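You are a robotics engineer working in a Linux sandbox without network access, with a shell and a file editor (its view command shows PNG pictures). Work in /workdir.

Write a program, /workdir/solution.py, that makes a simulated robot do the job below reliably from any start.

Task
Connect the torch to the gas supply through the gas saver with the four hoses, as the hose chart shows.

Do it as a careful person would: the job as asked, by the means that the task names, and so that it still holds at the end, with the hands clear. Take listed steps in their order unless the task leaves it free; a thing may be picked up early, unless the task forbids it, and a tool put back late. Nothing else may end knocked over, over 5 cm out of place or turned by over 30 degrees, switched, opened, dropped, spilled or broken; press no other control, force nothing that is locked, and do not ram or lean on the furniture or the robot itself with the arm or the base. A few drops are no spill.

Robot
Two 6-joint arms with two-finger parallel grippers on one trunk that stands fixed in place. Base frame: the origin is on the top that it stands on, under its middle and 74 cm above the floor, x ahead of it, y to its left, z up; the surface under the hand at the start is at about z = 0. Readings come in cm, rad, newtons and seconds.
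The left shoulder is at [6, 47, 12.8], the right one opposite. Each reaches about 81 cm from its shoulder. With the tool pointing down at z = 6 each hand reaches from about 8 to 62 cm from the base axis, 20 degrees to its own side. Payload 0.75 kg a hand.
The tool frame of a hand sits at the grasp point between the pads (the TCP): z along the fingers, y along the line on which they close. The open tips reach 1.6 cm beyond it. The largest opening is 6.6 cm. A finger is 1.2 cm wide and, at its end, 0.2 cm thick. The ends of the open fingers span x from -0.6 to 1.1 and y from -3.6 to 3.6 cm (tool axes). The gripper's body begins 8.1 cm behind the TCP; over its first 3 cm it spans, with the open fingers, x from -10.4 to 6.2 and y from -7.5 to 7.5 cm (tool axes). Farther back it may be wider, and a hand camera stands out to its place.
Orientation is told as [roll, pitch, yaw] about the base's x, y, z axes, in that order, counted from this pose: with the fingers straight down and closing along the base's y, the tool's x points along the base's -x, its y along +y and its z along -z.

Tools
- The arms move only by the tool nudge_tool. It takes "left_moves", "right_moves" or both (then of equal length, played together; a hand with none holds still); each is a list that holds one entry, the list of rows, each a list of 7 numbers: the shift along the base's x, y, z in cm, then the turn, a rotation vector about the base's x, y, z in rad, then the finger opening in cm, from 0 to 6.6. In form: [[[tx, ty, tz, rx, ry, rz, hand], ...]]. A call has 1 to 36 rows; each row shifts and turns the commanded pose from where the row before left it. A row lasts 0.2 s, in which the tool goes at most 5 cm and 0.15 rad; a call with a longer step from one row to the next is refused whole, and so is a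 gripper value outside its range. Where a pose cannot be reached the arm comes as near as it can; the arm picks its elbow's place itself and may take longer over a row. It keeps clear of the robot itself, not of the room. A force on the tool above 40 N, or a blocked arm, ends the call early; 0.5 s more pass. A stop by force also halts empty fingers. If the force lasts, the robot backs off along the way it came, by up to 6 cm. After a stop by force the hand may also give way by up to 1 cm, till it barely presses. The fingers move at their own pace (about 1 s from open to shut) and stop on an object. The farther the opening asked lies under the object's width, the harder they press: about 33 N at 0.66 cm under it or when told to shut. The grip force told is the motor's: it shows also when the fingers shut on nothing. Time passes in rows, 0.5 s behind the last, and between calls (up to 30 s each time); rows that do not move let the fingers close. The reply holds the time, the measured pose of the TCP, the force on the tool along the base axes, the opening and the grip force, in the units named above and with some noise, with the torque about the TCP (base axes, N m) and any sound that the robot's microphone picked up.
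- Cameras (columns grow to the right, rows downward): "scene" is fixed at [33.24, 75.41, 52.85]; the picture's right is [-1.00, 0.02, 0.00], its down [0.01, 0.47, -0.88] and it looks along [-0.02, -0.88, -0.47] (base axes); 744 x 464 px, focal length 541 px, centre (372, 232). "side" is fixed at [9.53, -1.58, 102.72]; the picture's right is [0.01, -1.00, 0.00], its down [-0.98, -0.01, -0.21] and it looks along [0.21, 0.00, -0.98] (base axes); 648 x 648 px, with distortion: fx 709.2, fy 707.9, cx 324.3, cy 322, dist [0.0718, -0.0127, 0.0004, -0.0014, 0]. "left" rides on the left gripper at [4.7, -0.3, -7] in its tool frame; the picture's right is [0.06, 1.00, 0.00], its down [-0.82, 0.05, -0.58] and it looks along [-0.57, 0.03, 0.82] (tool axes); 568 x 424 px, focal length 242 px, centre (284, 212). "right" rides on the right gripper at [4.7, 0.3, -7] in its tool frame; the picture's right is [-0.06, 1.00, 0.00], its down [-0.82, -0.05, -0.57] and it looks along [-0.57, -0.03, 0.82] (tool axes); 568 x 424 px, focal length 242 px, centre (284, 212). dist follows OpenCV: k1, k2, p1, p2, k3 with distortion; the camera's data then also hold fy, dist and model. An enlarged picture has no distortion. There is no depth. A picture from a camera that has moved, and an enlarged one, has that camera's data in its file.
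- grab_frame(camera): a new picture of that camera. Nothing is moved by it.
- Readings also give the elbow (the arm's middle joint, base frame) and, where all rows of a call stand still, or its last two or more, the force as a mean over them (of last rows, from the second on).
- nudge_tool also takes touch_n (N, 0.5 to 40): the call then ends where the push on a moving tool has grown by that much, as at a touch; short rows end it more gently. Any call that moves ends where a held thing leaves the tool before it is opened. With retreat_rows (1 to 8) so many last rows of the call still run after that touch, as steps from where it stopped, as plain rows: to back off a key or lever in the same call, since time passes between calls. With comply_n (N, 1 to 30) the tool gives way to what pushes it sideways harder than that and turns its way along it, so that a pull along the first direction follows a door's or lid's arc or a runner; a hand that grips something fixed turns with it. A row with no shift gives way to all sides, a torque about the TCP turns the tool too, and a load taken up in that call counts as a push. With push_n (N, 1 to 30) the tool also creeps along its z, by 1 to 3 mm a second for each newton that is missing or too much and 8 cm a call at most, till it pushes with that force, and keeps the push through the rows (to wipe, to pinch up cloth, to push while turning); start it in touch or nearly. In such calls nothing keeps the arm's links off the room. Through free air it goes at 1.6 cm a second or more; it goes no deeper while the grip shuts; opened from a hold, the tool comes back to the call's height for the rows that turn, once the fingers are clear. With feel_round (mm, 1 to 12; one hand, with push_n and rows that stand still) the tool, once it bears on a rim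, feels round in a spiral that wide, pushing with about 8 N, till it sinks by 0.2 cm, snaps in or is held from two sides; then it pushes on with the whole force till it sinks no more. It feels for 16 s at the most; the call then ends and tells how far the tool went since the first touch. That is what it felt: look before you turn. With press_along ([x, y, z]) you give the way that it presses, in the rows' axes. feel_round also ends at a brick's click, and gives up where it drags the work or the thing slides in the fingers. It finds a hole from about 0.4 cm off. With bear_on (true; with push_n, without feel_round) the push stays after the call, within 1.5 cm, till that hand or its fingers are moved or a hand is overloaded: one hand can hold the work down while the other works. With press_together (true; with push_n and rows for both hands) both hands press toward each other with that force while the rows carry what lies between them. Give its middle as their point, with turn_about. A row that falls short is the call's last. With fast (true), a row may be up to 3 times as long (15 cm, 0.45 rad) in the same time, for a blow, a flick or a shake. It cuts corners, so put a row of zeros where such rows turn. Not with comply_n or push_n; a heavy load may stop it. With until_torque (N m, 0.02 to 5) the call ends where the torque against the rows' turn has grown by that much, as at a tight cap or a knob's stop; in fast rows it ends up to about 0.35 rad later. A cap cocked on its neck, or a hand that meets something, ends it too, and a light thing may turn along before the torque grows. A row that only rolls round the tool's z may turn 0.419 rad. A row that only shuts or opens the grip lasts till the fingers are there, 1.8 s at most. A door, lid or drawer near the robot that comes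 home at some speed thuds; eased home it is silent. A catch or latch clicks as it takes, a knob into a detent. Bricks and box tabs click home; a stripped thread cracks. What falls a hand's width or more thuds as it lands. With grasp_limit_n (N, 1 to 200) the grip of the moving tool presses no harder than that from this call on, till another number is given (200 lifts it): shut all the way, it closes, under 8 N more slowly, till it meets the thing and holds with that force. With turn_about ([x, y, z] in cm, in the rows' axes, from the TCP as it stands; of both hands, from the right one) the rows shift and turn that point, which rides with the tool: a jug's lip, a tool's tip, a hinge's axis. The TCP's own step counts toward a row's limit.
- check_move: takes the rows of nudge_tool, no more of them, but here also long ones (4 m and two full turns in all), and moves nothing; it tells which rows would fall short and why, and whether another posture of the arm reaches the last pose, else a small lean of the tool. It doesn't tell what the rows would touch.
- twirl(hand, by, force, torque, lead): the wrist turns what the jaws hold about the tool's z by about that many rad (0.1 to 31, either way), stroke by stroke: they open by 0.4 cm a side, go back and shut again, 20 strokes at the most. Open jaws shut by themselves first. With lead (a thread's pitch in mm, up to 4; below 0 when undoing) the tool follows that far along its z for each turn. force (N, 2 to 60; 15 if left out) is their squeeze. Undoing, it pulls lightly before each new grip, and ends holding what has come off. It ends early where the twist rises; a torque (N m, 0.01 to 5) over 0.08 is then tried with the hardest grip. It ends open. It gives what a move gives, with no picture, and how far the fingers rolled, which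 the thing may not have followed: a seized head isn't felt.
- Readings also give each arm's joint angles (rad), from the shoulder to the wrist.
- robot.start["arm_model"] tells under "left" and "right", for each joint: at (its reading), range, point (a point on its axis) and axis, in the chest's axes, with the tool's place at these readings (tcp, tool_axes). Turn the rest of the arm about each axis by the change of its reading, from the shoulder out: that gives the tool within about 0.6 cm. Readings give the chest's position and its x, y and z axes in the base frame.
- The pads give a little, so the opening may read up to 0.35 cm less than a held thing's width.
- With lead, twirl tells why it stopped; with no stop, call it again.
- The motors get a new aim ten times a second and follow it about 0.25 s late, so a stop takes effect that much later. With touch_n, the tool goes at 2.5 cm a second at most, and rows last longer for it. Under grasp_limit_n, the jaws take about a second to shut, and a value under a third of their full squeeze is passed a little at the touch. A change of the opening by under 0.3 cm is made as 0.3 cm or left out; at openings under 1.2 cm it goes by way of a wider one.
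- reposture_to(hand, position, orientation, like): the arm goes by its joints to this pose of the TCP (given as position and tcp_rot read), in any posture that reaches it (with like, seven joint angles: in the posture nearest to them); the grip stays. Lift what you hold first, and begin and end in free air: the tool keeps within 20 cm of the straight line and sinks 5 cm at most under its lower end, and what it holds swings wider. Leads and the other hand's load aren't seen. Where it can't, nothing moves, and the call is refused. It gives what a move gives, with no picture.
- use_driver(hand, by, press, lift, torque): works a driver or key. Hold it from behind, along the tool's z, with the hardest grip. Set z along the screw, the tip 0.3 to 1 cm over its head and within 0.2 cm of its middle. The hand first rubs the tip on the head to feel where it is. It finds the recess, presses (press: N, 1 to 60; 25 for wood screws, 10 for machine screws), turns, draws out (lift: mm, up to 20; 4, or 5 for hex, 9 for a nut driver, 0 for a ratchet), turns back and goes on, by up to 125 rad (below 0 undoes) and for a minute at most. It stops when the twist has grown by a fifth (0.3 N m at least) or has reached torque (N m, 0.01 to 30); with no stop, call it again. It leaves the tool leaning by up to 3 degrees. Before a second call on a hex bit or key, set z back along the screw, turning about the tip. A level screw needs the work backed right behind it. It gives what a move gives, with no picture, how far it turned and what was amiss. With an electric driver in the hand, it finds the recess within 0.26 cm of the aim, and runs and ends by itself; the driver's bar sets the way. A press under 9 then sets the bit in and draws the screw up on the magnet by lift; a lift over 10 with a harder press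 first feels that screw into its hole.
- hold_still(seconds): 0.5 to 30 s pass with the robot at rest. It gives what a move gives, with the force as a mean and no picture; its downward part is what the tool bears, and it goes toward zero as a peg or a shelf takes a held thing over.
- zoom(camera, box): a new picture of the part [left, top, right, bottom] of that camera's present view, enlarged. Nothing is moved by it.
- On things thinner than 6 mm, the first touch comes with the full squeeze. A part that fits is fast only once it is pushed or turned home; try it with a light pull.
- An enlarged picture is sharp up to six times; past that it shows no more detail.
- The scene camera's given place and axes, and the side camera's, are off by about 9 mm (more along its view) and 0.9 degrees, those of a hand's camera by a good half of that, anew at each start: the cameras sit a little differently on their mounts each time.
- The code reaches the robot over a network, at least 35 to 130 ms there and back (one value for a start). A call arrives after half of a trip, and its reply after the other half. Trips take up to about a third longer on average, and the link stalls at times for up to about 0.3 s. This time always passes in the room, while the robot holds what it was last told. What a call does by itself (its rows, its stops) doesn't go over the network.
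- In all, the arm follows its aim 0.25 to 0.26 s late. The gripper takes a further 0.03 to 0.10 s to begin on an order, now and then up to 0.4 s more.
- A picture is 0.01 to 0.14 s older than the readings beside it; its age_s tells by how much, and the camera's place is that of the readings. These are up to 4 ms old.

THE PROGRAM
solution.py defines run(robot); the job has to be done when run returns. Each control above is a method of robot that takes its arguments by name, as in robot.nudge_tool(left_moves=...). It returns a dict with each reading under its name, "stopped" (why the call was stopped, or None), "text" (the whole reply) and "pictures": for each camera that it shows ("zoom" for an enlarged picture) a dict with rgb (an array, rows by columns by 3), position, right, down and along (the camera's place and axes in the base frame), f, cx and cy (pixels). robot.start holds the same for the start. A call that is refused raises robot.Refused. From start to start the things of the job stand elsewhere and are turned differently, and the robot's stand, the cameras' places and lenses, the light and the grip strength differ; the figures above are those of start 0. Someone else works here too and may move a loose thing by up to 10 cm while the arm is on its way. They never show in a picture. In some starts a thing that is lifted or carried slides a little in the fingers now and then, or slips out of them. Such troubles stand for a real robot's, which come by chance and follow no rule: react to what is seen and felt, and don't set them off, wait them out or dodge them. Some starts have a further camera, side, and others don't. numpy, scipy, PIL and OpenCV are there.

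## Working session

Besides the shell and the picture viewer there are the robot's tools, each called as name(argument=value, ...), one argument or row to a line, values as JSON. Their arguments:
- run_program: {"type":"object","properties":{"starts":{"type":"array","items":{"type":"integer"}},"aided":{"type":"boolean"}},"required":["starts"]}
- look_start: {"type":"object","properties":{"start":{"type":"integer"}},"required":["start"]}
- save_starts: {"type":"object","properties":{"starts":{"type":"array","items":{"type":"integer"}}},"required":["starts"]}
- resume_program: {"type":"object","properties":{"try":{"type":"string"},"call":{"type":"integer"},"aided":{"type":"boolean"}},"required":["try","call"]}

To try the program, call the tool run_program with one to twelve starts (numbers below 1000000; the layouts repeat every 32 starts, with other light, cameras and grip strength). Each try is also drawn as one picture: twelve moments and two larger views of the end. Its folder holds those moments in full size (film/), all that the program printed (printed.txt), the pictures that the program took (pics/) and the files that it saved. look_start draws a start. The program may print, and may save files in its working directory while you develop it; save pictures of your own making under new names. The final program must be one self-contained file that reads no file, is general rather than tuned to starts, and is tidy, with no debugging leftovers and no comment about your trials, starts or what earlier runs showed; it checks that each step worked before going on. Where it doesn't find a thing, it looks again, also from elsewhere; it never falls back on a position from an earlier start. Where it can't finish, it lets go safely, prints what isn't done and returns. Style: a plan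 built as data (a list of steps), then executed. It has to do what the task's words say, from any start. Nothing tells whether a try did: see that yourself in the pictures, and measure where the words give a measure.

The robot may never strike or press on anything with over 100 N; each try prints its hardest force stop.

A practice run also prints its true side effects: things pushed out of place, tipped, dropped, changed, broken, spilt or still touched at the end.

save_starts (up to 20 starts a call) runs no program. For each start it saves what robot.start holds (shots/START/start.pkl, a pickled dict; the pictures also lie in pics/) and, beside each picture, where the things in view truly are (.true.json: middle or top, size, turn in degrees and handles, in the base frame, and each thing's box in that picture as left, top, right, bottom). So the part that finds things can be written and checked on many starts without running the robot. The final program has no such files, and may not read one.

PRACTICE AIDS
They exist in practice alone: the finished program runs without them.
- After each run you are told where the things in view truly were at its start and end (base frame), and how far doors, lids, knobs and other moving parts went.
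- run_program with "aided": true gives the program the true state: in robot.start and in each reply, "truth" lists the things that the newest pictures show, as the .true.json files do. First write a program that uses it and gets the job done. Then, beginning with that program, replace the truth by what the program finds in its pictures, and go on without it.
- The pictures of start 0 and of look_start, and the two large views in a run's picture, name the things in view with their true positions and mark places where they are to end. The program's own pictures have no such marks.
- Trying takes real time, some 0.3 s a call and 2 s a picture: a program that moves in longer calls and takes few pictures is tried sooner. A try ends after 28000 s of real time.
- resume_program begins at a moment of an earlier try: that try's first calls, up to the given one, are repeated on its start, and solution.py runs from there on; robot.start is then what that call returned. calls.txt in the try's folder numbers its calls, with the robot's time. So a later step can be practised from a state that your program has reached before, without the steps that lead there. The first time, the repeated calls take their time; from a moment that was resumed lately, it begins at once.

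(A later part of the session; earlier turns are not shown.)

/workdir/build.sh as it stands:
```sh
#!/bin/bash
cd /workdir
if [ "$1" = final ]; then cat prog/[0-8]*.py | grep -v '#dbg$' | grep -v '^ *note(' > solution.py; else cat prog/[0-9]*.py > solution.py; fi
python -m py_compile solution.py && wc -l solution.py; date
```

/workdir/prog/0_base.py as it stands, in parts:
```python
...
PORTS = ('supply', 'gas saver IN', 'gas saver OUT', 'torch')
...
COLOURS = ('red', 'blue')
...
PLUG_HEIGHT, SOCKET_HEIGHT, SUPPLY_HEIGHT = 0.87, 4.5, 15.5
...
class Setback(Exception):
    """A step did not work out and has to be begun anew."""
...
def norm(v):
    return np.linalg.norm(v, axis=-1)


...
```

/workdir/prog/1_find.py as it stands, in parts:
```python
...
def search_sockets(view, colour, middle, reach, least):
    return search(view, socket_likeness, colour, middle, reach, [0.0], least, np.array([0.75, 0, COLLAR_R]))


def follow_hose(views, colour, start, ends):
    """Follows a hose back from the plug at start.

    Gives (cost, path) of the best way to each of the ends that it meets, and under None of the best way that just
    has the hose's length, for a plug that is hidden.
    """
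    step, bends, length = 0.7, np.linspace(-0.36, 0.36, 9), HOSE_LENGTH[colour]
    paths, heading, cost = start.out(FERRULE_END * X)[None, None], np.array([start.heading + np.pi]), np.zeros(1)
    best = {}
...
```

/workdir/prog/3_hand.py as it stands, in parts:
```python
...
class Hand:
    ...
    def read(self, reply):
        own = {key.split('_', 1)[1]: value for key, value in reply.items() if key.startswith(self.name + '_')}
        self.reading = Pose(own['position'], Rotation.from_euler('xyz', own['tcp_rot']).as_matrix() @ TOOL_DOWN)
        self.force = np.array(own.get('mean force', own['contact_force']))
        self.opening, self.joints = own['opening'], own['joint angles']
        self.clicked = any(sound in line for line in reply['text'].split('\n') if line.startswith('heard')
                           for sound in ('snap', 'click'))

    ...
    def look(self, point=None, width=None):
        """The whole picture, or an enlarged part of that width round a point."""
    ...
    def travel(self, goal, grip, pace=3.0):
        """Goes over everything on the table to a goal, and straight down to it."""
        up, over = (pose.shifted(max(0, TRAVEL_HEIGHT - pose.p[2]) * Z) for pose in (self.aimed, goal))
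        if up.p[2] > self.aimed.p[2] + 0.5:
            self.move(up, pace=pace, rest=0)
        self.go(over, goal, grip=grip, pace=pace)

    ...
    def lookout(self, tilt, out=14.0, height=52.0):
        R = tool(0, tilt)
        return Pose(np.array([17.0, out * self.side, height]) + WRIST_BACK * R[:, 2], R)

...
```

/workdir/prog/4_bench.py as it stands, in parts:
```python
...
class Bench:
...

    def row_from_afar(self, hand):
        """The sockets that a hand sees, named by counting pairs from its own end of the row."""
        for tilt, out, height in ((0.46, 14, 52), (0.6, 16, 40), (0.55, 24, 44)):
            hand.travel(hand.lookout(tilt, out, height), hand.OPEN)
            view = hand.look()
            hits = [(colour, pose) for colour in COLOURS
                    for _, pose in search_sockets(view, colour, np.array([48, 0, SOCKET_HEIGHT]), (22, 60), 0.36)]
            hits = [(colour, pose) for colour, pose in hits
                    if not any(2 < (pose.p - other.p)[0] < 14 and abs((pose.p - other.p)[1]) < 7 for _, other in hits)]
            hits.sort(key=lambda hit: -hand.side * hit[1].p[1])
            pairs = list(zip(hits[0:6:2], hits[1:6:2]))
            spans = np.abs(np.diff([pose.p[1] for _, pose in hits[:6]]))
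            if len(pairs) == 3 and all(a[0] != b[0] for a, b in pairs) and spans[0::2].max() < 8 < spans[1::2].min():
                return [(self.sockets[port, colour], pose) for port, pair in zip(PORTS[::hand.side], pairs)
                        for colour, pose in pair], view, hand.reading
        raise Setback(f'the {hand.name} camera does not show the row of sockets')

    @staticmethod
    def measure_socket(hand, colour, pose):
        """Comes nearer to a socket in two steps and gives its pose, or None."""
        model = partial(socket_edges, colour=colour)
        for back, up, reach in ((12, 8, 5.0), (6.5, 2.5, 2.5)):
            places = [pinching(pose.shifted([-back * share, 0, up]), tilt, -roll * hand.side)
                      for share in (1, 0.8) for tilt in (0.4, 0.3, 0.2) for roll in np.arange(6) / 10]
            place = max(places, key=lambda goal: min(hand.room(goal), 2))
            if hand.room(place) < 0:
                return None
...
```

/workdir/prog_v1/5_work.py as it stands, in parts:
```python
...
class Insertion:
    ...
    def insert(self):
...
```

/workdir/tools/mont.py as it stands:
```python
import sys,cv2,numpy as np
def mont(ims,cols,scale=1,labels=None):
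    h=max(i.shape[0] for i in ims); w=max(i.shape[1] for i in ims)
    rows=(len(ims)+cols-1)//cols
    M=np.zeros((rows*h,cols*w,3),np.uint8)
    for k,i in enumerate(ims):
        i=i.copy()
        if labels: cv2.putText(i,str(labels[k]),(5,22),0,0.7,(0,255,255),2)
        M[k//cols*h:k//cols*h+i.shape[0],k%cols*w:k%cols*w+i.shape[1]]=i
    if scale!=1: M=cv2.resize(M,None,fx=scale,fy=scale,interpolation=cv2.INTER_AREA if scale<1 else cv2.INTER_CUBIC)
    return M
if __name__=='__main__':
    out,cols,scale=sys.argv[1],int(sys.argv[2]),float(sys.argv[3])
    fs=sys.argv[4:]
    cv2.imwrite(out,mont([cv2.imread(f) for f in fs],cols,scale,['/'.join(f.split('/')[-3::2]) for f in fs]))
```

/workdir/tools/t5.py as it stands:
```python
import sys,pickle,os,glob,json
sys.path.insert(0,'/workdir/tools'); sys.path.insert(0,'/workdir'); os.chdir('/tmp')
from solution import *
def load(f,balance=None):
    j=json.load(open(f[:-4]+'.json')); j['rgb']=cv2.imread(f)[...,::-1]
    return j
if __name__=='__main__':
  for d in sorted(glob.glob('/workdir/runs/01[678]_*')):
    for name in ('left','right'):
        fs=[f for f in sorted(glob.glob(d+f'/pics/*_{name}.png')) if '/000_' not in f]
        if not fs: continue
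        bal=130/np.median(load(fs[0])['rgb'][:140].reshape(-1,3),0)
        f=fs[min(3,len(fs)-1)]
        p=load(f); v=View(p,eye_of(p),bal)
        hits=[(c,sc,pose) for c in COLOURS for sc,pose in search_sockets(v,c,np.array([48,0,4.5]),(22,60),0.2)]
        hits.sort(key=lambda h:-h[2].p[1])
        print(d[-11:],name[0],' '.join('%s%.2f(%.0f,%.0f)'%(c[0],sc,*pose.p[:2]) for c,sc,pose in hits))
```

```bash
cd /workdir; python - <<'E'
p='prog/4_bench.py'
s=open(p).read()
a=s.index('    def row_from_afar'); b=s.index('    @staticmethod\n    def measure_socket')
s=s[:a]+'''    def row_from_afar(self, hand):
        """The sockets that a hand sees, named by counting pairs from its own end of the row."""
        for tilt, out, height in ((0.46, 14, 52), (0.6, 16, 40), (0.55, 24, 44)):
            hand.travel(hand.lookout(tilt, out, height), hand.OPEN)
            view = hand.look()
            pairs = sorted(search_pairs(view), key=lambda pair: -hand.side * pair['red'].p[1])[:3]
            middles = np.array([(pair['red'].p + pair['blue'].p) / 2 for pair in pairs])
            if len(pairs) == 3 and np.ptp(middles[:, 0]) < 7 and norm(middles[0] - middles[1]) > norm(middles[1] - middles[2]):
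                row = [(self.sockets[port, colour], pair[colour]) for port, pair in zip(PORTS[::hand.side], pairs) for colour in COLOURS]
                return sorted(row, key=lambda item: -hand.side * item[1].p[1]), view, hand.reading
        raise Setback(f'the {hand.name} camera does not show the row of sockets')

'''+s[b:]
open(p,'w').write(s)
p='prog/1_find.py'
s=open(p).read()
s=s.replace('''def follow_hose(''','''def search_pairs(view):
    """The pairs of a red and a blue socket in a picture from afar; the torch's knobs stand behind one such pair."""
    hits = [search_sockets(view, colour, np.array([48, 0, SOCKET_HEIGHT]), (22, 60), 0.22) for colour in COLOURS]
    pairs = [dict(zip(COLOURS, (a, b))) for (a_score, a), (b_score, b) in itertools.product(*hits)
             if a_score * b_score > 0.18 and abs((a.p - b.p)[0]) < 2.5 and 3 < abs((a.p - b.p)[1]) < 8.3]
    kept = []
    for pair in sorted(pairs, key=lambda pair: pair['red'].p[0]):
        if all(abs((pair['red'].p - other['red'].p)[1]) > 9 for other in kept):
            kept.append(pair)
    return kept


def follow_hose(''')
open(p,'w').write(s)
s=open('tools/t5.py').read()
s=s[:s.index("        hits=[(c")]+'''        print(d[-11:],name[0],' '.join('(%.0f,%.0f|%.0f,%.0f)'%(*q['red'].p[:2],*q['blue'].p[:2]) for q in sorted(search_pairs(v),key=lambda q:-q['red'].p[1])))
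'''
open('tools/t5.py','w').write(s)
E
./build.sh; python tools/t5.py
```

```text
1253 solution.py
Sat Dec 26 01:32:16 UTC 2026
016_start12 l (44,23|45,29) (44,8|44,2) (44,-14|44,-8)
016_start12 r (44,7|43,1) (43,-15|43,-9) (43,-29|42,-34)
016_start16 l (45,28|45,33) (46,14|47,8) (48,-8|48,-1)
016_start16 r (51,17|51,11) (51,-6|51,0) (51,-22|50,-27)
016_start17 l (45,13|45,19) (46,-3|47,-10)
016_start17 r (47,-0|47,-7) (48,-25|48,-18) (49,-42|49,-48)
016_start18 l (47,25|46,31) (46,12|48,6) (49,-10|49,-4)
016_start18 r (50,9|50,3) (50,-13|50,-7) (50,-28|49,-32)
/016_start2 l (39,25|39,31) (38,11|37,5) (37,-9|37,-4)
/016_start2 r (40,11|39,5) (38,-12|39,-6) (37,-25|37,-30)
016_start24 l (50,28|50,34) (50,12|50,6) (49,-11|49,-5)
016_start24 r (46,10|46,4) (46,-10|46,-5) (46,-24|46,-29)
016_start25 l (51,16|51,22) (52,-1|53,-8) (53,-28|54,-21)
016_start25 r (45,5|45,-1) (46,-16|46,-10) (47,-29|47,-34)
/016_start3 l (53,24|53,31) (51,8|50,2) (49,-13|49,-8)
/016_start3 r (51,11|50,5) (49,-12|50,-6) (49,-27|48,-31)
016_start30 l (48,12|48,18) (48,-2|48,-9)
016_start30 r (48,14|48,20) (47,-1|46,-7) (45,-22|46,-17) (45,-35|44,-39)
016_start31 l (47,19|48,25) (46,5|45,0) (43,-13|44,-8)
016_start31 r (46,13|46,19) (47,1|47,-4) (48,-20|47,-14) (48,-34|48,-39)
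/016_start5 l (49,26|49,32) (49,11|49,5) (49,-10|48,-5)
/016_start5 r (45,5|45,-0) (45,-14|45,-9) (46,-28|45,-32)
/016_start9 l (48,15|47,21) (49,1|49,-5) (50,-21|50,-15)
/016_start9 r (51,16|52,23) (50,0|50,-6) (48,-22|49,-16) (47,-36|47,-41)
/017_start0 l (42,24|41,30) (42,10|42,4) (43,-11|43,-5) (47,-26|47,-31)
/017_start0 r (44,23|43,29) (44,8|44,3) (44,-13|44,-7) (44,-28|44,-33)
/018_start2 l (38,25|38,31) (37,10|37,5) (36,-10|36,-5)
/018_start2 r (40,11|40,5) (39,-11|39,-5) (38,-25|38,-30)
/018_start3 l (51,24|52,31) (51,10|50,3) (50,-12|50,-7) (49,-27|48,-31)
/018_start3 r (50,27|50,33) (50,11|50,5) (49,-11|49,-5) (49,-26|49,-30)
/018_start5 l (48,26|47,32) (48,11|48,5) (48,-10|48,-5) (48,-24|48,-29)
/018_start5 r (44,20|44,26) (45,7|45,1) (45,-13|45,-8) (46,-27|46,-32)
/018_start9 l (47,15|47,21) (48,1|48,-5) (49,-21|48,-15)
/018_start9 r (51,15|52,21) (50,-0|50,-6) (49,-22|49,-16) (48,-37|48,-42)
```

```bash
cd /workdir; sed -i 's/((0.46, 14, 52), (0.6, 16, 40), (0.55, 24, 44))/((0.46, 14, 52), (0.62, 14, 46), (0.7, 20, 38))/' prog/4_bench.py; ./build.sh; cat > tools/sum.sh <<'E'
#!/bin/bash
# short summary of runs
for d in /workdir/runs/$1_*; do echo "== $(basename $d) $(grep 'real time' $d/notes.txt | cut -c1-40) snaps $(grep -c 'heard: snap' $d/notes.txt) feel $(grep -c 'went since' $d/notes.txt) again $(grep -c 'again' $d/notes.txt) depth $(grep DEPTH $d/notes.txt | awk '{print $3}' | sort -n | sed -n '1p;$p' | tr '\n' ' ')"
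grep -E "SETBACK|out of reach|blocked|pop|thud|hidden|left the tool|force above|slip" $d/notes.txt | grep -v 'drawn clear' | cut -c1-${2:-170} | head -${3:-12}; echo "   tugs $(grep -c '  tug' $d/notes.txt)"; done
E
chmod +x tools/sum.sh
```

```text
1253 solution.py
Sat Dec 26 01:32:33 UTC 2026
```

run_program(
  starts=[2,3,5,12,16,17,18,24],
)

```text
start 2: the program ran to its end; ended at 958 s after 658 calls; force stops 0; side effects: none; picture: runs/019_start2/film.png
truly, at the start (base frame, cm): blue hose middle [22.6, 16.0, 0.5]; blue hose plug middle [36.0, 28.5, 0.9], turned -94.0 degrees; blue hose plug middle [34.2, 2.0, 0.9], turned -93.0 degrees; red hose middle [20.1, 15.6, 1.1]; red hose plug middle [26.9, 24.7, 0.9], turned -73.0 degrees; red hose plug middle [30.5, 14.2, 0.9], turned -57.0 degrees; blue hose middle [17.3, -22.3, 0.7]; blue hose plug middle [28.0, -7.5, 0.9], turned -78.0 degrees; blue hose plug middle [31.3, -32.8, 0.9], turned -80.0 degrees; red hose middle [20.2, -12.2, 0.5]; red hose plug middle [28.6, -4.2, 0.9], turned -84.0 degrees; red hose plug middle [30.3, -17.9, 0.9], turned -81.0 degrees; hose chart middle [55.2, -2.1, 14.8], turned -92.0 degrees
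truly, at the end (base frame, cm): blue hose middle [25.0, 16.3, 2.3]; blue hose plug middle [37.2, 29.5, 4.5], turned -90.0 degrees; blue hose plug middle [37.2, 3.0, 4.5], turned -91.0 degrees; red hose middle [28.0, 16.4, 3.9]; red hose plug middle [37.3, 23.5, 4.5], turned -90.0 degrees; red hose plug middle [37.2, 9.0, 4.5], turned -91.0 degrees; blue hose middle [25.8, -22.6, 3.4]; blue hose plug middle [37.3, -7.0, 4.5], turned -89.0 degrees; blue hose plug middle [37.3, -32.5, 4.5], turned -89.0 degrees; red hose middle [28.1, -19.6, 3.5]; red hose plug middle [37.3, -13.0, 4.5], turned -90.0 degrees; red hose plug middle [37.3, -27.5, 4.5], turned -90.0 degrees; scrap tray middle [23.0, 49.0, 1.5], turned -90.0 degrees
Could not yet plug a hose into the blue socket of the gas saver IN: the blue socket of the gas saver IN holds no plug.
Could not yet plug a hose into the blue socket of the supply: its plug had to be drawn clear first.
The four hoses are connected and all plugs are latched.

start 3: the program ran to its end; ended at 1040 s after 723 calls; force stops 0; side effects: none; picture: runs/019_start3/film.png
truly, at the start (base frame, cm): blue hose middle [20.3, 10.5, 0.7]; blue hose plug middle [30.4, 26.2, 0.9], turned -76.0 degrees; blue hose plug middle [34.8, -0.2, 0.9], turned -78.0 degrees; red hose middle [30.3, 19.4, 0.5]; red hose plug middle [39.9, 27.5, 0.9], turned -94.0 degrees; red hose plug middle [39.0, 13.1, 0.9], turned -94.0 degrees; blue hose middle [27.3, -4.4, 0.5]; blue hose plug middle [42.4, 5.2, 0.9], turned -103.0 degrees; blue hose plug middle [36.6, -19.7, 0.9], turned -103.0 degrees; red hose middle [38.6, -25.6, 0.5]; red hose plug middle [49.9, -20.3, 0.9], turned -108.0 degrees; red hose plug middle [45.5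, -34.1, 0.9], turned -108.0 degrees; hose chart middle [65.8, -0.3, 14.8], turned -93.0 degrees
truly, at the end (base frame, cm): blue hose middle [35.0, 16.3, 2.3]; blue hose plug middle [47.3, 29.5, 4.5], turned -90.0 degrees; blue hose plug middle [47.3, 3.1, 4.5], turned -91.0 degrees; red hose middle [38.2, 14.9, 3.7]; red hose plug middle [47.3, 23.5, 4.5], turned -90.0 degrees; red hose plug middle [47.2, 9.1, 4.5], turned -91.0 degrees; blue hose middle [35.7, -17.3, 2.6]; blue hose plug middle [47.3, -7.0, 4.5], turned -90.0 degrees; blue hose plug middle [47.3, -32.5, 4.5], turned -90.0 degrees; red hose middle [38.3, -21.8, 3.5]; red hose plug middle [47.3, -13.0, 4.5], turned -89.0 degrees; red hose plug middle [47.3, -27.5, 4.5], turned -90.0 degrees; scrap tray middle [33.0, 49.0, 1.5], turned -90.0 degrees
Could not yet plug a hose into the blue socket of the gas saver OUT: its plug had to be drawn clear first.
Could not yet plug a hose into the red socket of the gas saver OUT: its plug had to be drawn clear first.
Could not yet plug a hose into the blue socket of the gas saver IN: the blue plug does not sit in the fingers as it should.
The four hoses are connected and all plugs are latched.

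start 5: the program ran to its end; ended at 811 s after 575 calls; force stops 0; side effects: none; picture: runs/019_start5/film.png
truly, at the start (base frame, cm): blue hose middle [22.0, 11.8, 0.5]; blue hose plug middle [32.9, 26.4, 0.9], turned -83.0 degrees; blue hose plug middle [36.0, 0.1, 0.9], turned -83.0 degrees; red hose middle [32.0, 11.5, 0.5]; red hose plug middle [38.6, 21.2, 0.9], turned -72.0 degrees; red hose plug middle [43.1, 7.4, 0.9], turned -72.0 degrees; blue hose middle [27.6, -16.1, 0.7]; blue hose plug middle [41.2, -6.8, 0.9], turned -107.0 degrees; blue hose plug middle [38.9, -29.8, 0.9], turned -97.0 degrees; red hose middle [34.1, -29.1, 0.5]; red hose plug middle [39.8, -18.7, 0.9], turned -65.0 degrees; red hose plug middle [45.4, -31.9, 0.9], turned -66.0 degrees; hose chart middle [65.6, -0.5, 14.8], turned -92.0 degrees
truly, at the end (base frame, cm): blue hose middle [35.0, 16.3, 2.3]; blue hose plug middle [47.3, 29.5, 4.5], turned -90.0 degrees; blue hose plug middle [47.3, 3.0, 4.5], turned -91.0 degrees; red hose middle [38.0, 16.3, 3.7]; red hose plug middle [47.3, 23.5, 4.5], turned -90.0 degrees; red hose plug middle [47.3, 9.0, 4.5], turned -90.0 degrees; blue hose middle [35.1, -19.8, 2.2]; blue hose plug middle [47.3, -7.0, 4.5], turned -90.0 degrees; blue hose plug middle [47.3, -32.5, 4.5], turned -90.0 degrees; red hose middle [38.1, -20.3, 3.6]; red hose plug middle [47.3, -13.0, 4.5], turned -89.0 degrees; red hose plug middle [47.3, -27.5, 4.5], turned -90.0 degrees; scrap tray middle [33.0, 49.0, 1.5], turned -90.0 degrees; new diaphragm middle [24.0, 60.0, 0.9], turned -90.0 degrees
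The four hoses are connected and all plugs are latched.

start 12: the program ran to its end; ended at 952 s after 609 calls; force stops 0; side effects: none; picture: runs/019_start12/film.png
truly, at the start (base frame, cm): blue hose middle [20.8, 18.6, 0.6]; blue hose plug middle [36.1, 28.1, 0.9], turned -107.0 degrees; blue hose plug middle [28.9, 1.0, 1.0], turned -116.0 degrees; red hose middle [30.4, 9.6, 0.9]; red hose plug middle [40.3, 15.5, 0.9], turned -95.0 degrees; red hose plug middle [39.0, 1.0, 0.9], turned -95.0 degrees; blue hose middle [25.0, -6.7, 0.6]; blue hose plug middle [38.1, 5.2, 0.9], turned -96.0 degrees; blue hose plug middle [36.4, -21.7, 1.0], turned -102.0 degrees; red hose middle [34.9, -22.2, 0.5]; red hose plug middle [46.5, -20.4, 0.9], turned -119.0 degrees; red hose plug middle [39.4, -33.0, 0.9], turned -120.0 degrees; hose chart middle [62.1, -3.5, 14.8], turned -89.0 degrees
truly, at the end (base frame, cm): blue hose middle [30.0, 16.3, 2.3]; blue hose plug middle [42.3, 29.5, 4.5], turned -90.0 degrees; blue hose plug middle [42.3, 3.1, 4.5], turned -91.0 degrees; red hose middle [33.0, 16.8, 4.2]; red hose plug middle [42.3, 23.5, 4.5], turned -89.0 degrees; red hose plug middle [42.3, 9.1, 4.5], turned -91.0 degrees; blue hose middle [30.1, -19.4, 2.2]; blue hose plug middle [42.3, -6.9, 4.5], turned -91.0 degrees; blue hose plug middle [42.3, -32.5, 4.5], turned -90.0 degrees; red hose middle [33.1, -20.2, 3.5]; red hose plug middle [42.3, -13.0, 4.5], turned -91.0 degrees; red hose plug middle [42.3, -27.5, 4.5], turned -90.0 degrees; scrap tray middle [28.0, 49.0, 1.5], turned -90.0 degrees; new diaphragm middle [19.0, 60.0, 0.9], turned -90.0 degrees; brown diaphragm middle [36.0, 60.0, 0.9], turned -90.0 degrees
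Could not yet plug a hose into the red socket of the gas saver OUT: its plug had to be drawn clear first.
Could not yet plug a hose into the red socket of the gas saver IN: its plug had to be drawn clear first.
The four hoses are connected and all plugs are latched.

start 16: the program ran to its end; ended at 50 s after 39 calls; force stops 0; side effects: none; picture: runs/019_start16/film.png
truly, at the start (base frame, cm): blue hose middle [26.3, 19.9, 0.5]; blue hose plug middle [35.7, 35.5, 0.9], turned -77.0 degrees; blue hose plug middle [41.5, 9.7, 0.9], turned -78.0 degrees; red hose middle [27.9, 7.8, 0.8]; red hose plug middle [36.3, 15.6, 0.9], turned -84.0 degrees; red hose plug middle [37.7, 3.9, 0.9], turned -70.0 degrees; blue hose middle [24.7, -12.8, 0.5]; blue hose plug middle [38.9, -1.9, 0.9], turned -98.0 degrees; blue hose plug middle [35.3, -27.1, 0.9], turned -98.0 degrees; red hose middle [41.2, -16.2, 0.5]; red hose plug middle [53.0, -16.0, 0.9], turned -127.0 degrees; red hose plug middle [44.3, -27.6, 0.9], turned -127.0 degrees; hose chart middle [67.2, 2.8, 14.8], turned -92.0 degrees; scrap tray middle [33.0, 54.0, 1.5], turned -90.0 degrees
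truly, at the end (base frame, cm): blue hose middle [26.3, 19.9, 0.5]; blue hose plug middle [35.7, 35.5, 0.9], turned -77.0 degrees; blue hose plug middle [41.5, 9.7, 0.9], turned -78.0 degrees; red hose middle [27.9, 7.8, 0.8]; red hose plug middle [36.3, 15.6, 0.9], turned -84.0 degrees; red hose plug middle [37.7, 3.9, 0.9], turned -70.0 degrees; blue hose middle [24.7, -12.8, 0.5]; blue hose plug middle [38.9, -1.9, 0.9], turned -98.0 degrees; blue hose plug middle [35.3, -27.1, 0.9], turned -98.0 degrees; red hose middle [41.2, -16.2, 0.5]; red hose plug middle [53.0, -16.0, 0.9], turned -127.0 degrees; red hose plug middle [44.3, -27.6, 0.9], turned -127.0 degrees; scrap tray middle [33.0, 54.0, 1.5], turned -90.0 degrees
Could not yet calibrate the right camera: the right hand did not get to its place.
The right hand is not at its rest: the right hand did not get to its place.
Could not yet calibrate the right camera: the right hand did not get to its place.
The right hand is not at its rest: the right hand did not get to its place.
Could not yet calibrate the right camera: the right hand did not get to its place.
The right hand is not at its rest: the right hand did not get to its place.
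The right hand is not at its rest: the right hand did not get to its place.
Not done: calibrate the right camera; find the sockets before the left hand; find the sockets before the right hand; find the hoses; plug a hose into the red socket of the supply; plug a hose into the blue socket of the supply; plug a hose into the red socket of the gas saver IN; plug a hose into the blue socket of the gas saver IN; plug a hose into the red socket of the gas saver OUT; plug a hose into the blue socket of the gas saver OUT; plug a hose into the red socket of the torch; plug a hose into the blue socket of the torch; see a hose run from the red socket of the supply to the red socket of the gas saver IN; see a hose run from the blue socket of the supply to the blue socket of the gas saver IN; see a hose run from the red socket of the gas saver OUT to the red socket of the torch; see a hose run from the blue socket of the gas saver OUT to the blue socket of the torch.

start 17: the program ran to its end; ended at 835 s after 552 calls; force stops 0; side effects: none; picture: runs/019_start17/film.png
truly, at the start (base frame, cm): blue hose middle [15.0, 1.9, 0.5]; blue hose plug middle [23.3, 19.5, 0.9], turned -67.0 degrees; blue hose plug middle [30.4, -8.4, 0.9], turned -77.0 degrees; red hose middle [20.3, 9.9, 0.5]; red hose plug middle [31.9, 12.6, 0.9], turned -113.0 degrees; red hose plug middle [25.6, -0.4, 0.9], turned -115.0 degrees; blue hose middle [20.2, -25.6, 0.5]; blue hose plug middle [35.5, -16.3, 0.9], turned -104.0 degrees; blue hose plug middle [29.1, -41.0, 0.9], turned -104.0 degrees; red hose middle [27.8, -32.7, 0.5]; red hose plug middle [32.6, -22.0, 0.9], turned -62.0 degrees; red hose plug middle [39.3, -34.8, 0.9], turned -62.0 degrees; brown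 diaphragm middle [36.0, 50.0, 0.9], turned -90.0 degrees; scrap tray middle [28.0, 39.0, 1.5], turned -90.0 degrees; new diaphragm middle [19.0, 50.0, 0.9], turned -90.0 degrees; leaflet middle [56.8, 67.0, 13.3], turned -90.0 degrees
truly, at the end (base frame, cm): blue hose middle [30.0, 6.2, 2.3]; blue hose plug middle [42.3, 19.5, 4.5], turned -90.0 degrees; blue hose plug middle [42.3, -7.0, 4.5], turned -89.0 degrees; red hose middle [33.0, 6.2, 4.1]; red hose plug middle [42.3, 13.5, 4.5], turned -90.0 degrees; red hose plug middle [42.3, -1.0, 4.5], turned -89.0 degrees; blue hose middle [30.1, -29.7, 2.3]; blue hose plug middle [42.3, -17.0, 4.5], turned -90.0 degrees; blue hose plug middle [42.3, -42.5, 4.5], turned -90.0 degrees; red hose middle [33.1, -30.2, 3.7]; red hose plug middle [42.3, -23.0, 4.5], turned -90.0 degrees; red hose plug middle [42.3, -37.5, 4.5], turned -90.0 degrees; scrap tray middle [28.0, 39.0, 1.5], turned -90.0 degrees; new diaphragm middle [19.0, 50.0, 0.9], turned -90.0 degrees; brown diaphragm middle [36.0, 50.0, 0.9], turned -90.0 degrees
The four hoses are connected and all plugs are latched.

start 18: the program ran to its end; ended at 835 s after 589 calls; force stops 0; side effects: none; picture: runs/019_start18/film.png
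truly, at the start (base frame, cm): blue hose middle [27.6, 20.0, 0.5]; blue hose plug middle [44.0, 28.1, 0.9], turned -110.0 degrees; blue hose plug middle [34.8, 3.2, 0.9], turned -110.0 degrees; red hose middle [33.6, 12.3, 0.5]; red hose plug middle [39.9, 22.3, 0.9], turned -70.0 degrees; red hose plug middle [44.8, 8.6, 0.9], turned -70.0 degrees; blue hose middle [24.0, -18.7, 0.7]; blue hose plug middle [38.5, -8.5, 1.0], turned -99.0 degrees; blue hose plug middle [34.5, -32.9, 0.9], turned -98.0 degrees; red hose middle [34.2, -12.7, 0.5]; red hose plug middle [40.5, -2.8, 0.9], turned -71.0 degrees; red hose plug middle [45.3, -16.5, 0.9], turned -71.0 degrees; hose chart middle [65.3, -2.4, 14.8], turned -85.0 degrees
truly, at the end (base frame, cm): blue hose middle [35.0, 16.2, 2.3]; blue hose plug middle [47.2, 29.5, 4.5], turned -90.0 degrees; blue hose plug middle [47.2, 3.0, 4.5], turned -91.0 degrees; red hose middle [38.0, 16.2, 3.7]; red hose plug middle [47.3, 23.5, 4.5], turned -90.0 degrees; red hose plug middle [47.3, 9.0, 4.5], turned -90.0 degrees; blue hose middle [35.0, -19.8, 2.3]; blue hose plug middle [47.3, -7.0, 4.5], turned -89.0 degrees; blue hose plug middle [47.3, -32.5, 4.5], turned -90.0 degrees; red hose middle [38.1, -20.2, 3.3]; red hose plug middle [47.2, -13.0, 4.4], turned -90.0 degrees; red hose plug middle [47.3, -27.5, 4.5], turned -90.0 degrees; scrap tray middle [33.0, 49.0, 1.5], turned -90.0 degrees
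Could not yet plug a hose into the blue socket of the supply: its plug had to be drawn clear first.
The four hoses are connected and all plugs are latched.

start 24: the program ran to its end; ended at 49 s after 39 calls; force stops 0; side effects: none; picture: runs/019_start24/film.png
truly, at the start (base frame, cm): blue hose middle [23.5, 20.7, 0.5]; blue hose plug middle [34.8, 33.6, 0.9], turned -85.0 degrees; blue hose plug middle [37.2, 7.2, 0.9], turned -85.0 degrees; red hose middle [36.5, 22.7, 0.5]; red hose plug middle [42.2, 33.0, 0.9], turned -67.0 degrees; red hose plug middle [47.8, 19.6, 0.9], turned -67.0 degrees; blue hose middle [17.3, -8.5, 0.5]; blue hose plug middle [23.6, 8.2, 0.9], turned -66.0 degrees; blue hose plug middle [33.9, -15.1, 0.9], turned -66.0 degrees; red hose middle [39.0, -15.8, 0.5]; red hose plug middle [42.2, -5.1, 0.9], turned -60.0 degrees; red hose plug middle [49.5, -17.6, 0.9], turned -60.0 degrees; hose chart middle [66.8, 4.3, 14.8], turned -89.0 degrees
truly, at the end (base frame, cm): blue hose middle [23.5, 20.7, 0.5]; blue hose plug middle [34.8, 33.6, 0.9], turned -85.0 degrees; blue hose plug middle [37.2, 7.2, 0.9], turned -85.0 degrees; red hose middle [36.5, 22.7, 0.5]; red hose plug middle [42.2, 33.0, 0.9], turned -67.0 degrees; red hose plug middle [47.8, 19.6, 0.9], turned -67.0 degrees; blue hose middle [17.3, -8.5, 0.5]; blue hose plug middle [23.6, 8.2, 0.9], turned -66.0 degrees; blue hose plug middle [33.9, -15.1, 0.9], turned -66.0 degrees; red hose middle [39.0, -15.8, 0.5]; red hose plug middle [42.2, -5.1, 0.9], turned -60.0 degrees; red hose plug middle [49.5, -17.6, 0.9], turned -60.0 degrees; scrap tray middle [33.0, 54.0, 1.5], turned -90.0 degrees
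Could not yet calibrate the right camera: the right hand did not get to its place.
The right hand is not at its rest: the right hand did not get to its place.
Could not yet calibrate the right camera: the right hand did not get to its place.
The right hand is not at its rest: the right hand did not get to its place.
Could not yet calibrate the right camera: the right hand did not get to its place.
The right hand is not at its rest: the right hand did not get to its place.
The right hand is not at its rest: the right hand did not get to its place.
Not done: calibrate the right camera; find the sockets before the left hand; find the sockets before the right hand; find the hoses; plug a hose into the red socket of the supply; plug a hose into the blue socket of the supply; plug a hose into the red socket of the gas saver IN; plug a hose into the blue socket of the gas saver IN; plug a hose into the red socket of the gas saver OUT; plug a hose into the blue socket of the gas saver OUT; plug a hose into the red socket of the torch; plug a hose into the blue socket of the torch; see a hose run from the red socket of the supply to the red socket of the gas saver IN; see a hose run from the blue socket of the supply to the blue socket of the gas saver IN; see a hose run from the red socket of the gas saver OUT to the red socket of the torch; see a hose run from the blue socket of the gas saver OUT to the blue socket of the torch.
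```

```bash
cd /workdir; tools/sum.sh 019
```

```text
== 019_start12 [609] real time 1126.53 cpu 76.54 snaps 8 feel 8 again 8 depth 1.37 1.43 
[154]       * 202.1 ['right hand out of reach, approached as far as the arm can: row 15 (row 15: the arm is stretched; short by 1.5 cm and 0.017 rad)']
[155]       * 202.9 ['right hand out of reach, approached as far as the arm can: row 1 (row 1: the arm is stretched; short by 1.1 cm and 0.017 rad)']
[167]       * 215.6 ['right hand out of reach, approached as far as the arm can: row 3 (row 3: the arm is stretched; short by 1.3 cm and 0.0 rad)']
[458]       * 709.2 ["left hand out of reach, approached as far as the arm can: row 1 (row 1: the arm can't take that pose from this posture; short by 0.0 cm and 0.052 ra
   tugs 2
== 019_start16 [39] real time 52.56 cpu 5.12 snaps 0 feel 0 again 0 depth 
[14]       * 17.7 ['the right upper arm leant on something, up to 29 N', 'stopped in row 7 (right hand): the arm was blocked (upper arm on something outside); the command
[15]       * 18.9 ['the right upper arm leant on something, up to 45 N', 'hardest press of base, trunk or arm so far: 44 N', 'stopped in row 3 (right hand): the arm was b
[15] SETBACK calibrate the right camera the right hand did not get to its place
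[16]       * 20.8 ['the right upper arm leant on something, up to 44 N', 'hardest press of base, trunk or arm so far: 44 N', 'stopped in row 4 (right hand): the arm was b
[17]       * 21.9 ['the right upper arm leant on something, up to 47 N', 'hardest press of base, trunk or arm so far: 46 N', 'stopped in row 3 (right hand): the arm was b
[24]       * 30.5 ['the right upper arm leant on something, up to 36 N', 'hardest press of base, trunk or arm so far: 46 N', 'stopped in row 8 (right hand): the arm was b
[25]       * 31.6 ['the right upper arm leant on something, up to 43 N', 'hardest press of base, trunk or arm so far: 46 N', 'stopped in row 3 (right hand): the arm was b
[25] SETBACK calibrate the right camera the right hand did not get to its place
[26]       * 33.4 ['the right upper arm leant on something, up to 49 N', 'hardest press of base, trunk or arm so far: 49 N', 'stopped in row 4 (right hand): the arm was b
[27]       * 34.6 ['the right upper arm leant on something, up to 42 N', 'hardest press of base, trunk or arm so far: 49 N', 'stopped in row 3 (right hand): the arm was b
[34]       * 43.1 ['the right upper arm leant on something, up to 31 N', 'hardest press of base, trunk or arm so far: 49 N', 'stopped in row 7 (right hand): the arm was b
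[35]       * 44.3 ['the right upper arm leant on something, up to 43 N', 'hardest press of base, trunk or arm so far: 49 N', 'stopped in row 3 (right hand): the arm was b
   tugs 0
== 019_start17 [552] real time 916.56 cpu 60.26 snaps 8 feel 8 again 8 depth 1.38 1.55 
   tugs 0
== 019_start18 [589] real time 1000.79 cpu 68.87 snaps 8 feel 8 again 8 depth 1.33 1.44 
   tugs 1
== 019_start2 [658] real time 1095.57 cpu 75.79 snaps 9 feel 9 again 9 depth 1.38 1.49 
[353]       * 493.1 ['heard: snap', 'stopped in row 10 (left hand): the arm was blocked; the commanded pose is now the measured one']
[354]       * 499.3 ['heard: pop']
[364] SETBACK plug a hose into the blue socket of the gas saver IN the blue socket of the gas saver IN holds no plug
   tugs 1
== 019_start24 [39] real time 47.14 cpu 5.08 snaps 0 feel 0 again 0 depth 
[14]       * 17.8 ['the right upper arm leant on something, up to 41 N', 'hardest press of base, trunk or arm so far: 40 N', 'stopped in row 7 (right hand): the arm was b
[15]       * 19.0 ['the right upper arm leant on something, up to 40 N', 'hardest press of base, trunk or arm so far: 40 N', 'stopped in row 3 (right hand): the arm was b
[15] SETBACK calibrate the right camera the right hand did not get to its place
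[16]       * 20.1 ['the right upper arm leant on something, up to 59 N', 'hardest press of base, trunk or arm so far: 56 N', 'stopped in row 3 (right hand): the arm was b
[17]       * 21.4 ['the right upper arm leant on something, up to 61 N', 'hardest press of base, trunk or arm so far: 58 N', 'stopped in row 3 (right hand): the arm was b
[24]       * 30.0 ['the right upper arm leant on something, up to 40 N', 'hardest press of base, trunk or arm so far: 58 N', 'stopped in row 8 (right hand): the arm was b
[25]       * 31.2 ['the right upper arm leant on something, up to 68 N', 'hardest press of base, trunk or arm so far: 67 N', 'stopped in row 3 (right hand): the arm was b
[25] SETBACK calibrate the right camera the right hand did not get to its place
[26]       * 32.6 ['the right upper arm leant on something, up to 64 N', 'hardest press of base, trunk or arm so far: 67 N', 'stopped in row 3 (right hand): the arm was b
[27]       * 34.2 ['the right upper arm leant on something, up to 42 N', 'hardest press of base, trunk or arm so far: 67 N', 'stopped in row 3 (right hand): the arm was b
[34]       * 43.0 ['the right upper arm leant on something, up to 45 N', 'hardest press of base, trunk or arm so far: 67 N', 'stopped in row 7 (right hand): the arm was b
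[35]       * 44.1 ['the right upper arm leant on something, up to 57 N', 'hardest press of base, trunk or arm so far: 67 N', 'stopped in row 3 (right hand): the arm was b
   tugs 0
== 019_start3 [723] real time 1192.67 cpu 103.37 snaps 8 feel 9 again 9 depth 1.38 1.44 
[179]       * 220.9 ['right hand out of reach, approached as far as the arm can: row 2 (row 2: the arm is stretched; short by 1.0 cm and 0.0 rad)']
[276]    hose blue 15.2 gas saver OUT [18. 18. 80.] hidden
[346]    hose blue 15.5 gas saver OUT [34. 24. 59.] hidden
[360]    hose blue 15.4 gas saver OUT [33. 24. 59.] hidden
[374]    hose blue 15.8 gas saver OUT [33. 25. 57.] hidden
[450]    hose blue 15.5 gas saver OUT [33. 26. 66.] hidden
[464]    hose blue 15.6 gas saver OUT [34. 24. 59.] hidden
[478]    hose blue 15.2 gas saver OUT [33. 26. 62.] hidden
[517] SETBACK plug a hose into the blue socket of the gas saver IN the blue plug does not sit in the fingers as it should
   tugs 2
== 019_start5 [575] real time 968.94 cpu 66.25 snaps 8 feel 8 again 8 depth 1.39 1.44 
   tugs 0
```

```bash
cd /workdir; cat > tools/elbow.py <<'E'
import pickle,glob,sys,numpy as np
np.set_printoptions(precision=1,suppress=True,linewidth=200)
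for d in sorted(glob.glob(f'/workdir/runs/{sys.argv[1]}*')):
    L=pickle.load(open(d+'/log.pkl','rb'))
    out=[]
    for n in ('left','right'):
        E=np.array([r[4][n+'_elbow'] for r in L])
        out+=[n,E.min(0),E.max(0)]
    print(d[-11:],*out)
E
python tools/elbow.py 019; python - <<'E'
import pickle,numpy as np
L=pickle.load(open('/workdir/runs/019_start16/log.pkl','rb'))
for r in L[:11]: print(r[0],r[1],r[4][r[1]+'_position'],r[4][r[1]+'_elbow'],r[4][r[1]+'_joint angles'])
E
python -c "
import cv2,sys
sys.path.insert(0,'tools')
from mont import mont
fs=['runs/019_start16/film/'+f for f in sorted(__import__('os').listdir('runs/019_start16/film'))][4:5]+['shots/16/pics/000_side.png','shots/9/pics/000_scene.png','shots/24/pics/000_scene.png']
ims=[cv2.resize(cv2.imread(f),(640,400)) for f in fs if cv2.imread(f) is not None]
cv2.imwrite('v/a.jpg',mont(ims,2,1,None))"
```

```text
019_start12 left [-0.4 24.  30. ] [19.1 55.5 43.3] right [  0.2 -54.9  21.7] [ 18.9 -20.2  43.4]
019_start16 left [ 0.5 40.9 41.9] [ 8.  54.7 42.7] right [  2.4 -52.   37.8] [ 16.6 -33.   42.9]
019_start17 left [ 0.5 23.5 28.9] [17.8 55.3 43.1] right [ -2.7 -55.3  23.6] [ 23.9 -24.   43.4]
019_start18 left [ 0.4 24.2 28.9] [22.5 54.7 43.3] right [  0.3 -55.   29. ] [ 21.4 -24.5  43.4]
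/019_start2 left [ 0.5 23.5 30.8] [18.  54.5 43.4] right [ -0.2 -55.4  32.4] [ 16.2 -24.9  43.4]
019_start24 left [ 0.3 40.7 41.8] [ 8.1 54.8 42.7] right [  2.8 -51.9  37.6] [ 16.8 -32.7  42.9]
/019_start3 left [ 0.5 22.9 27.3] [22.9 55.2 43.4] right [ -0.2 -54.8  22.9] [ 21.2 -20.6  43.3]
/019_start5 left [ 0.4 23.9 28.4] [23.  54.8 43.3] right [  0.2 -54.9  28.9] [ 22.8 -24.   43.4]
1 left [17.0, 13.84, 31.71] [8.0, 40.89, 42.7] [1.255, 0.016, 0.0, 1.25, -0.009, 1.881, 1.246]
3 left [21.17, 13.94, 32.38] [8.0, 40.89, 42.7] [1.255, 0.016, 0.0, 1.243, -0.216, 1.819, 1.187]
5 left [25.37, 13.9, 33.84] [8.0, 40.89, 42.7] [1.253, 0.016, 0.0, 1.241, -0.421, 1.731, 1.145]
7 left [21.05, 31.63, 32.59] [0.49, 54.7, 41.89] [0.951, -0.51, 0.0, 1.731, -0.171, 1.791, 0.902]
8 right [17.14, -13.61, 31.99] [8.19, -40.48, 42.59] [1.25, 0.03, 0.0, 1.223, -0.002, 1.895, 1.246]
10 right [21.44, -13.75, 32.57] [8.11, -40.71, 42.72] [1.251, 0.023, 0.0, 1.229, -0.22, 1.819, 1.19]
12 right [25.52, -13.7, 33.86] [8.11, -40.71, 42.72] [1.253, 0.023, 0.0, 1.236, -0.424, 1.728, 1.143]
14 right [22.19, -27.31, 32.89] [3.2, -52.01, 42.9] [1.059, -0.382, 0.0, 1.635, -0.23, 1.765, 0.991]
15 right [21.81, -28.04, 31.28] [3.0, -52.01, 42.79] [1.028, -0.386, 0.0, 1.686, -0.192, 1.772, 0.948]
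16 right [21.99, -29.9, 29.87] [2.4, -52.01, 42.81] [0.948, -0.396, 0.0, 1.737, -0.155, 1.792, 0.878]
17 right [21.76, -29.9, 29.85] [2.4, -52.01, 42.81] [0.948, -0.398, 0.0, 1.738, -0.145, 1.799, 0.862]
```

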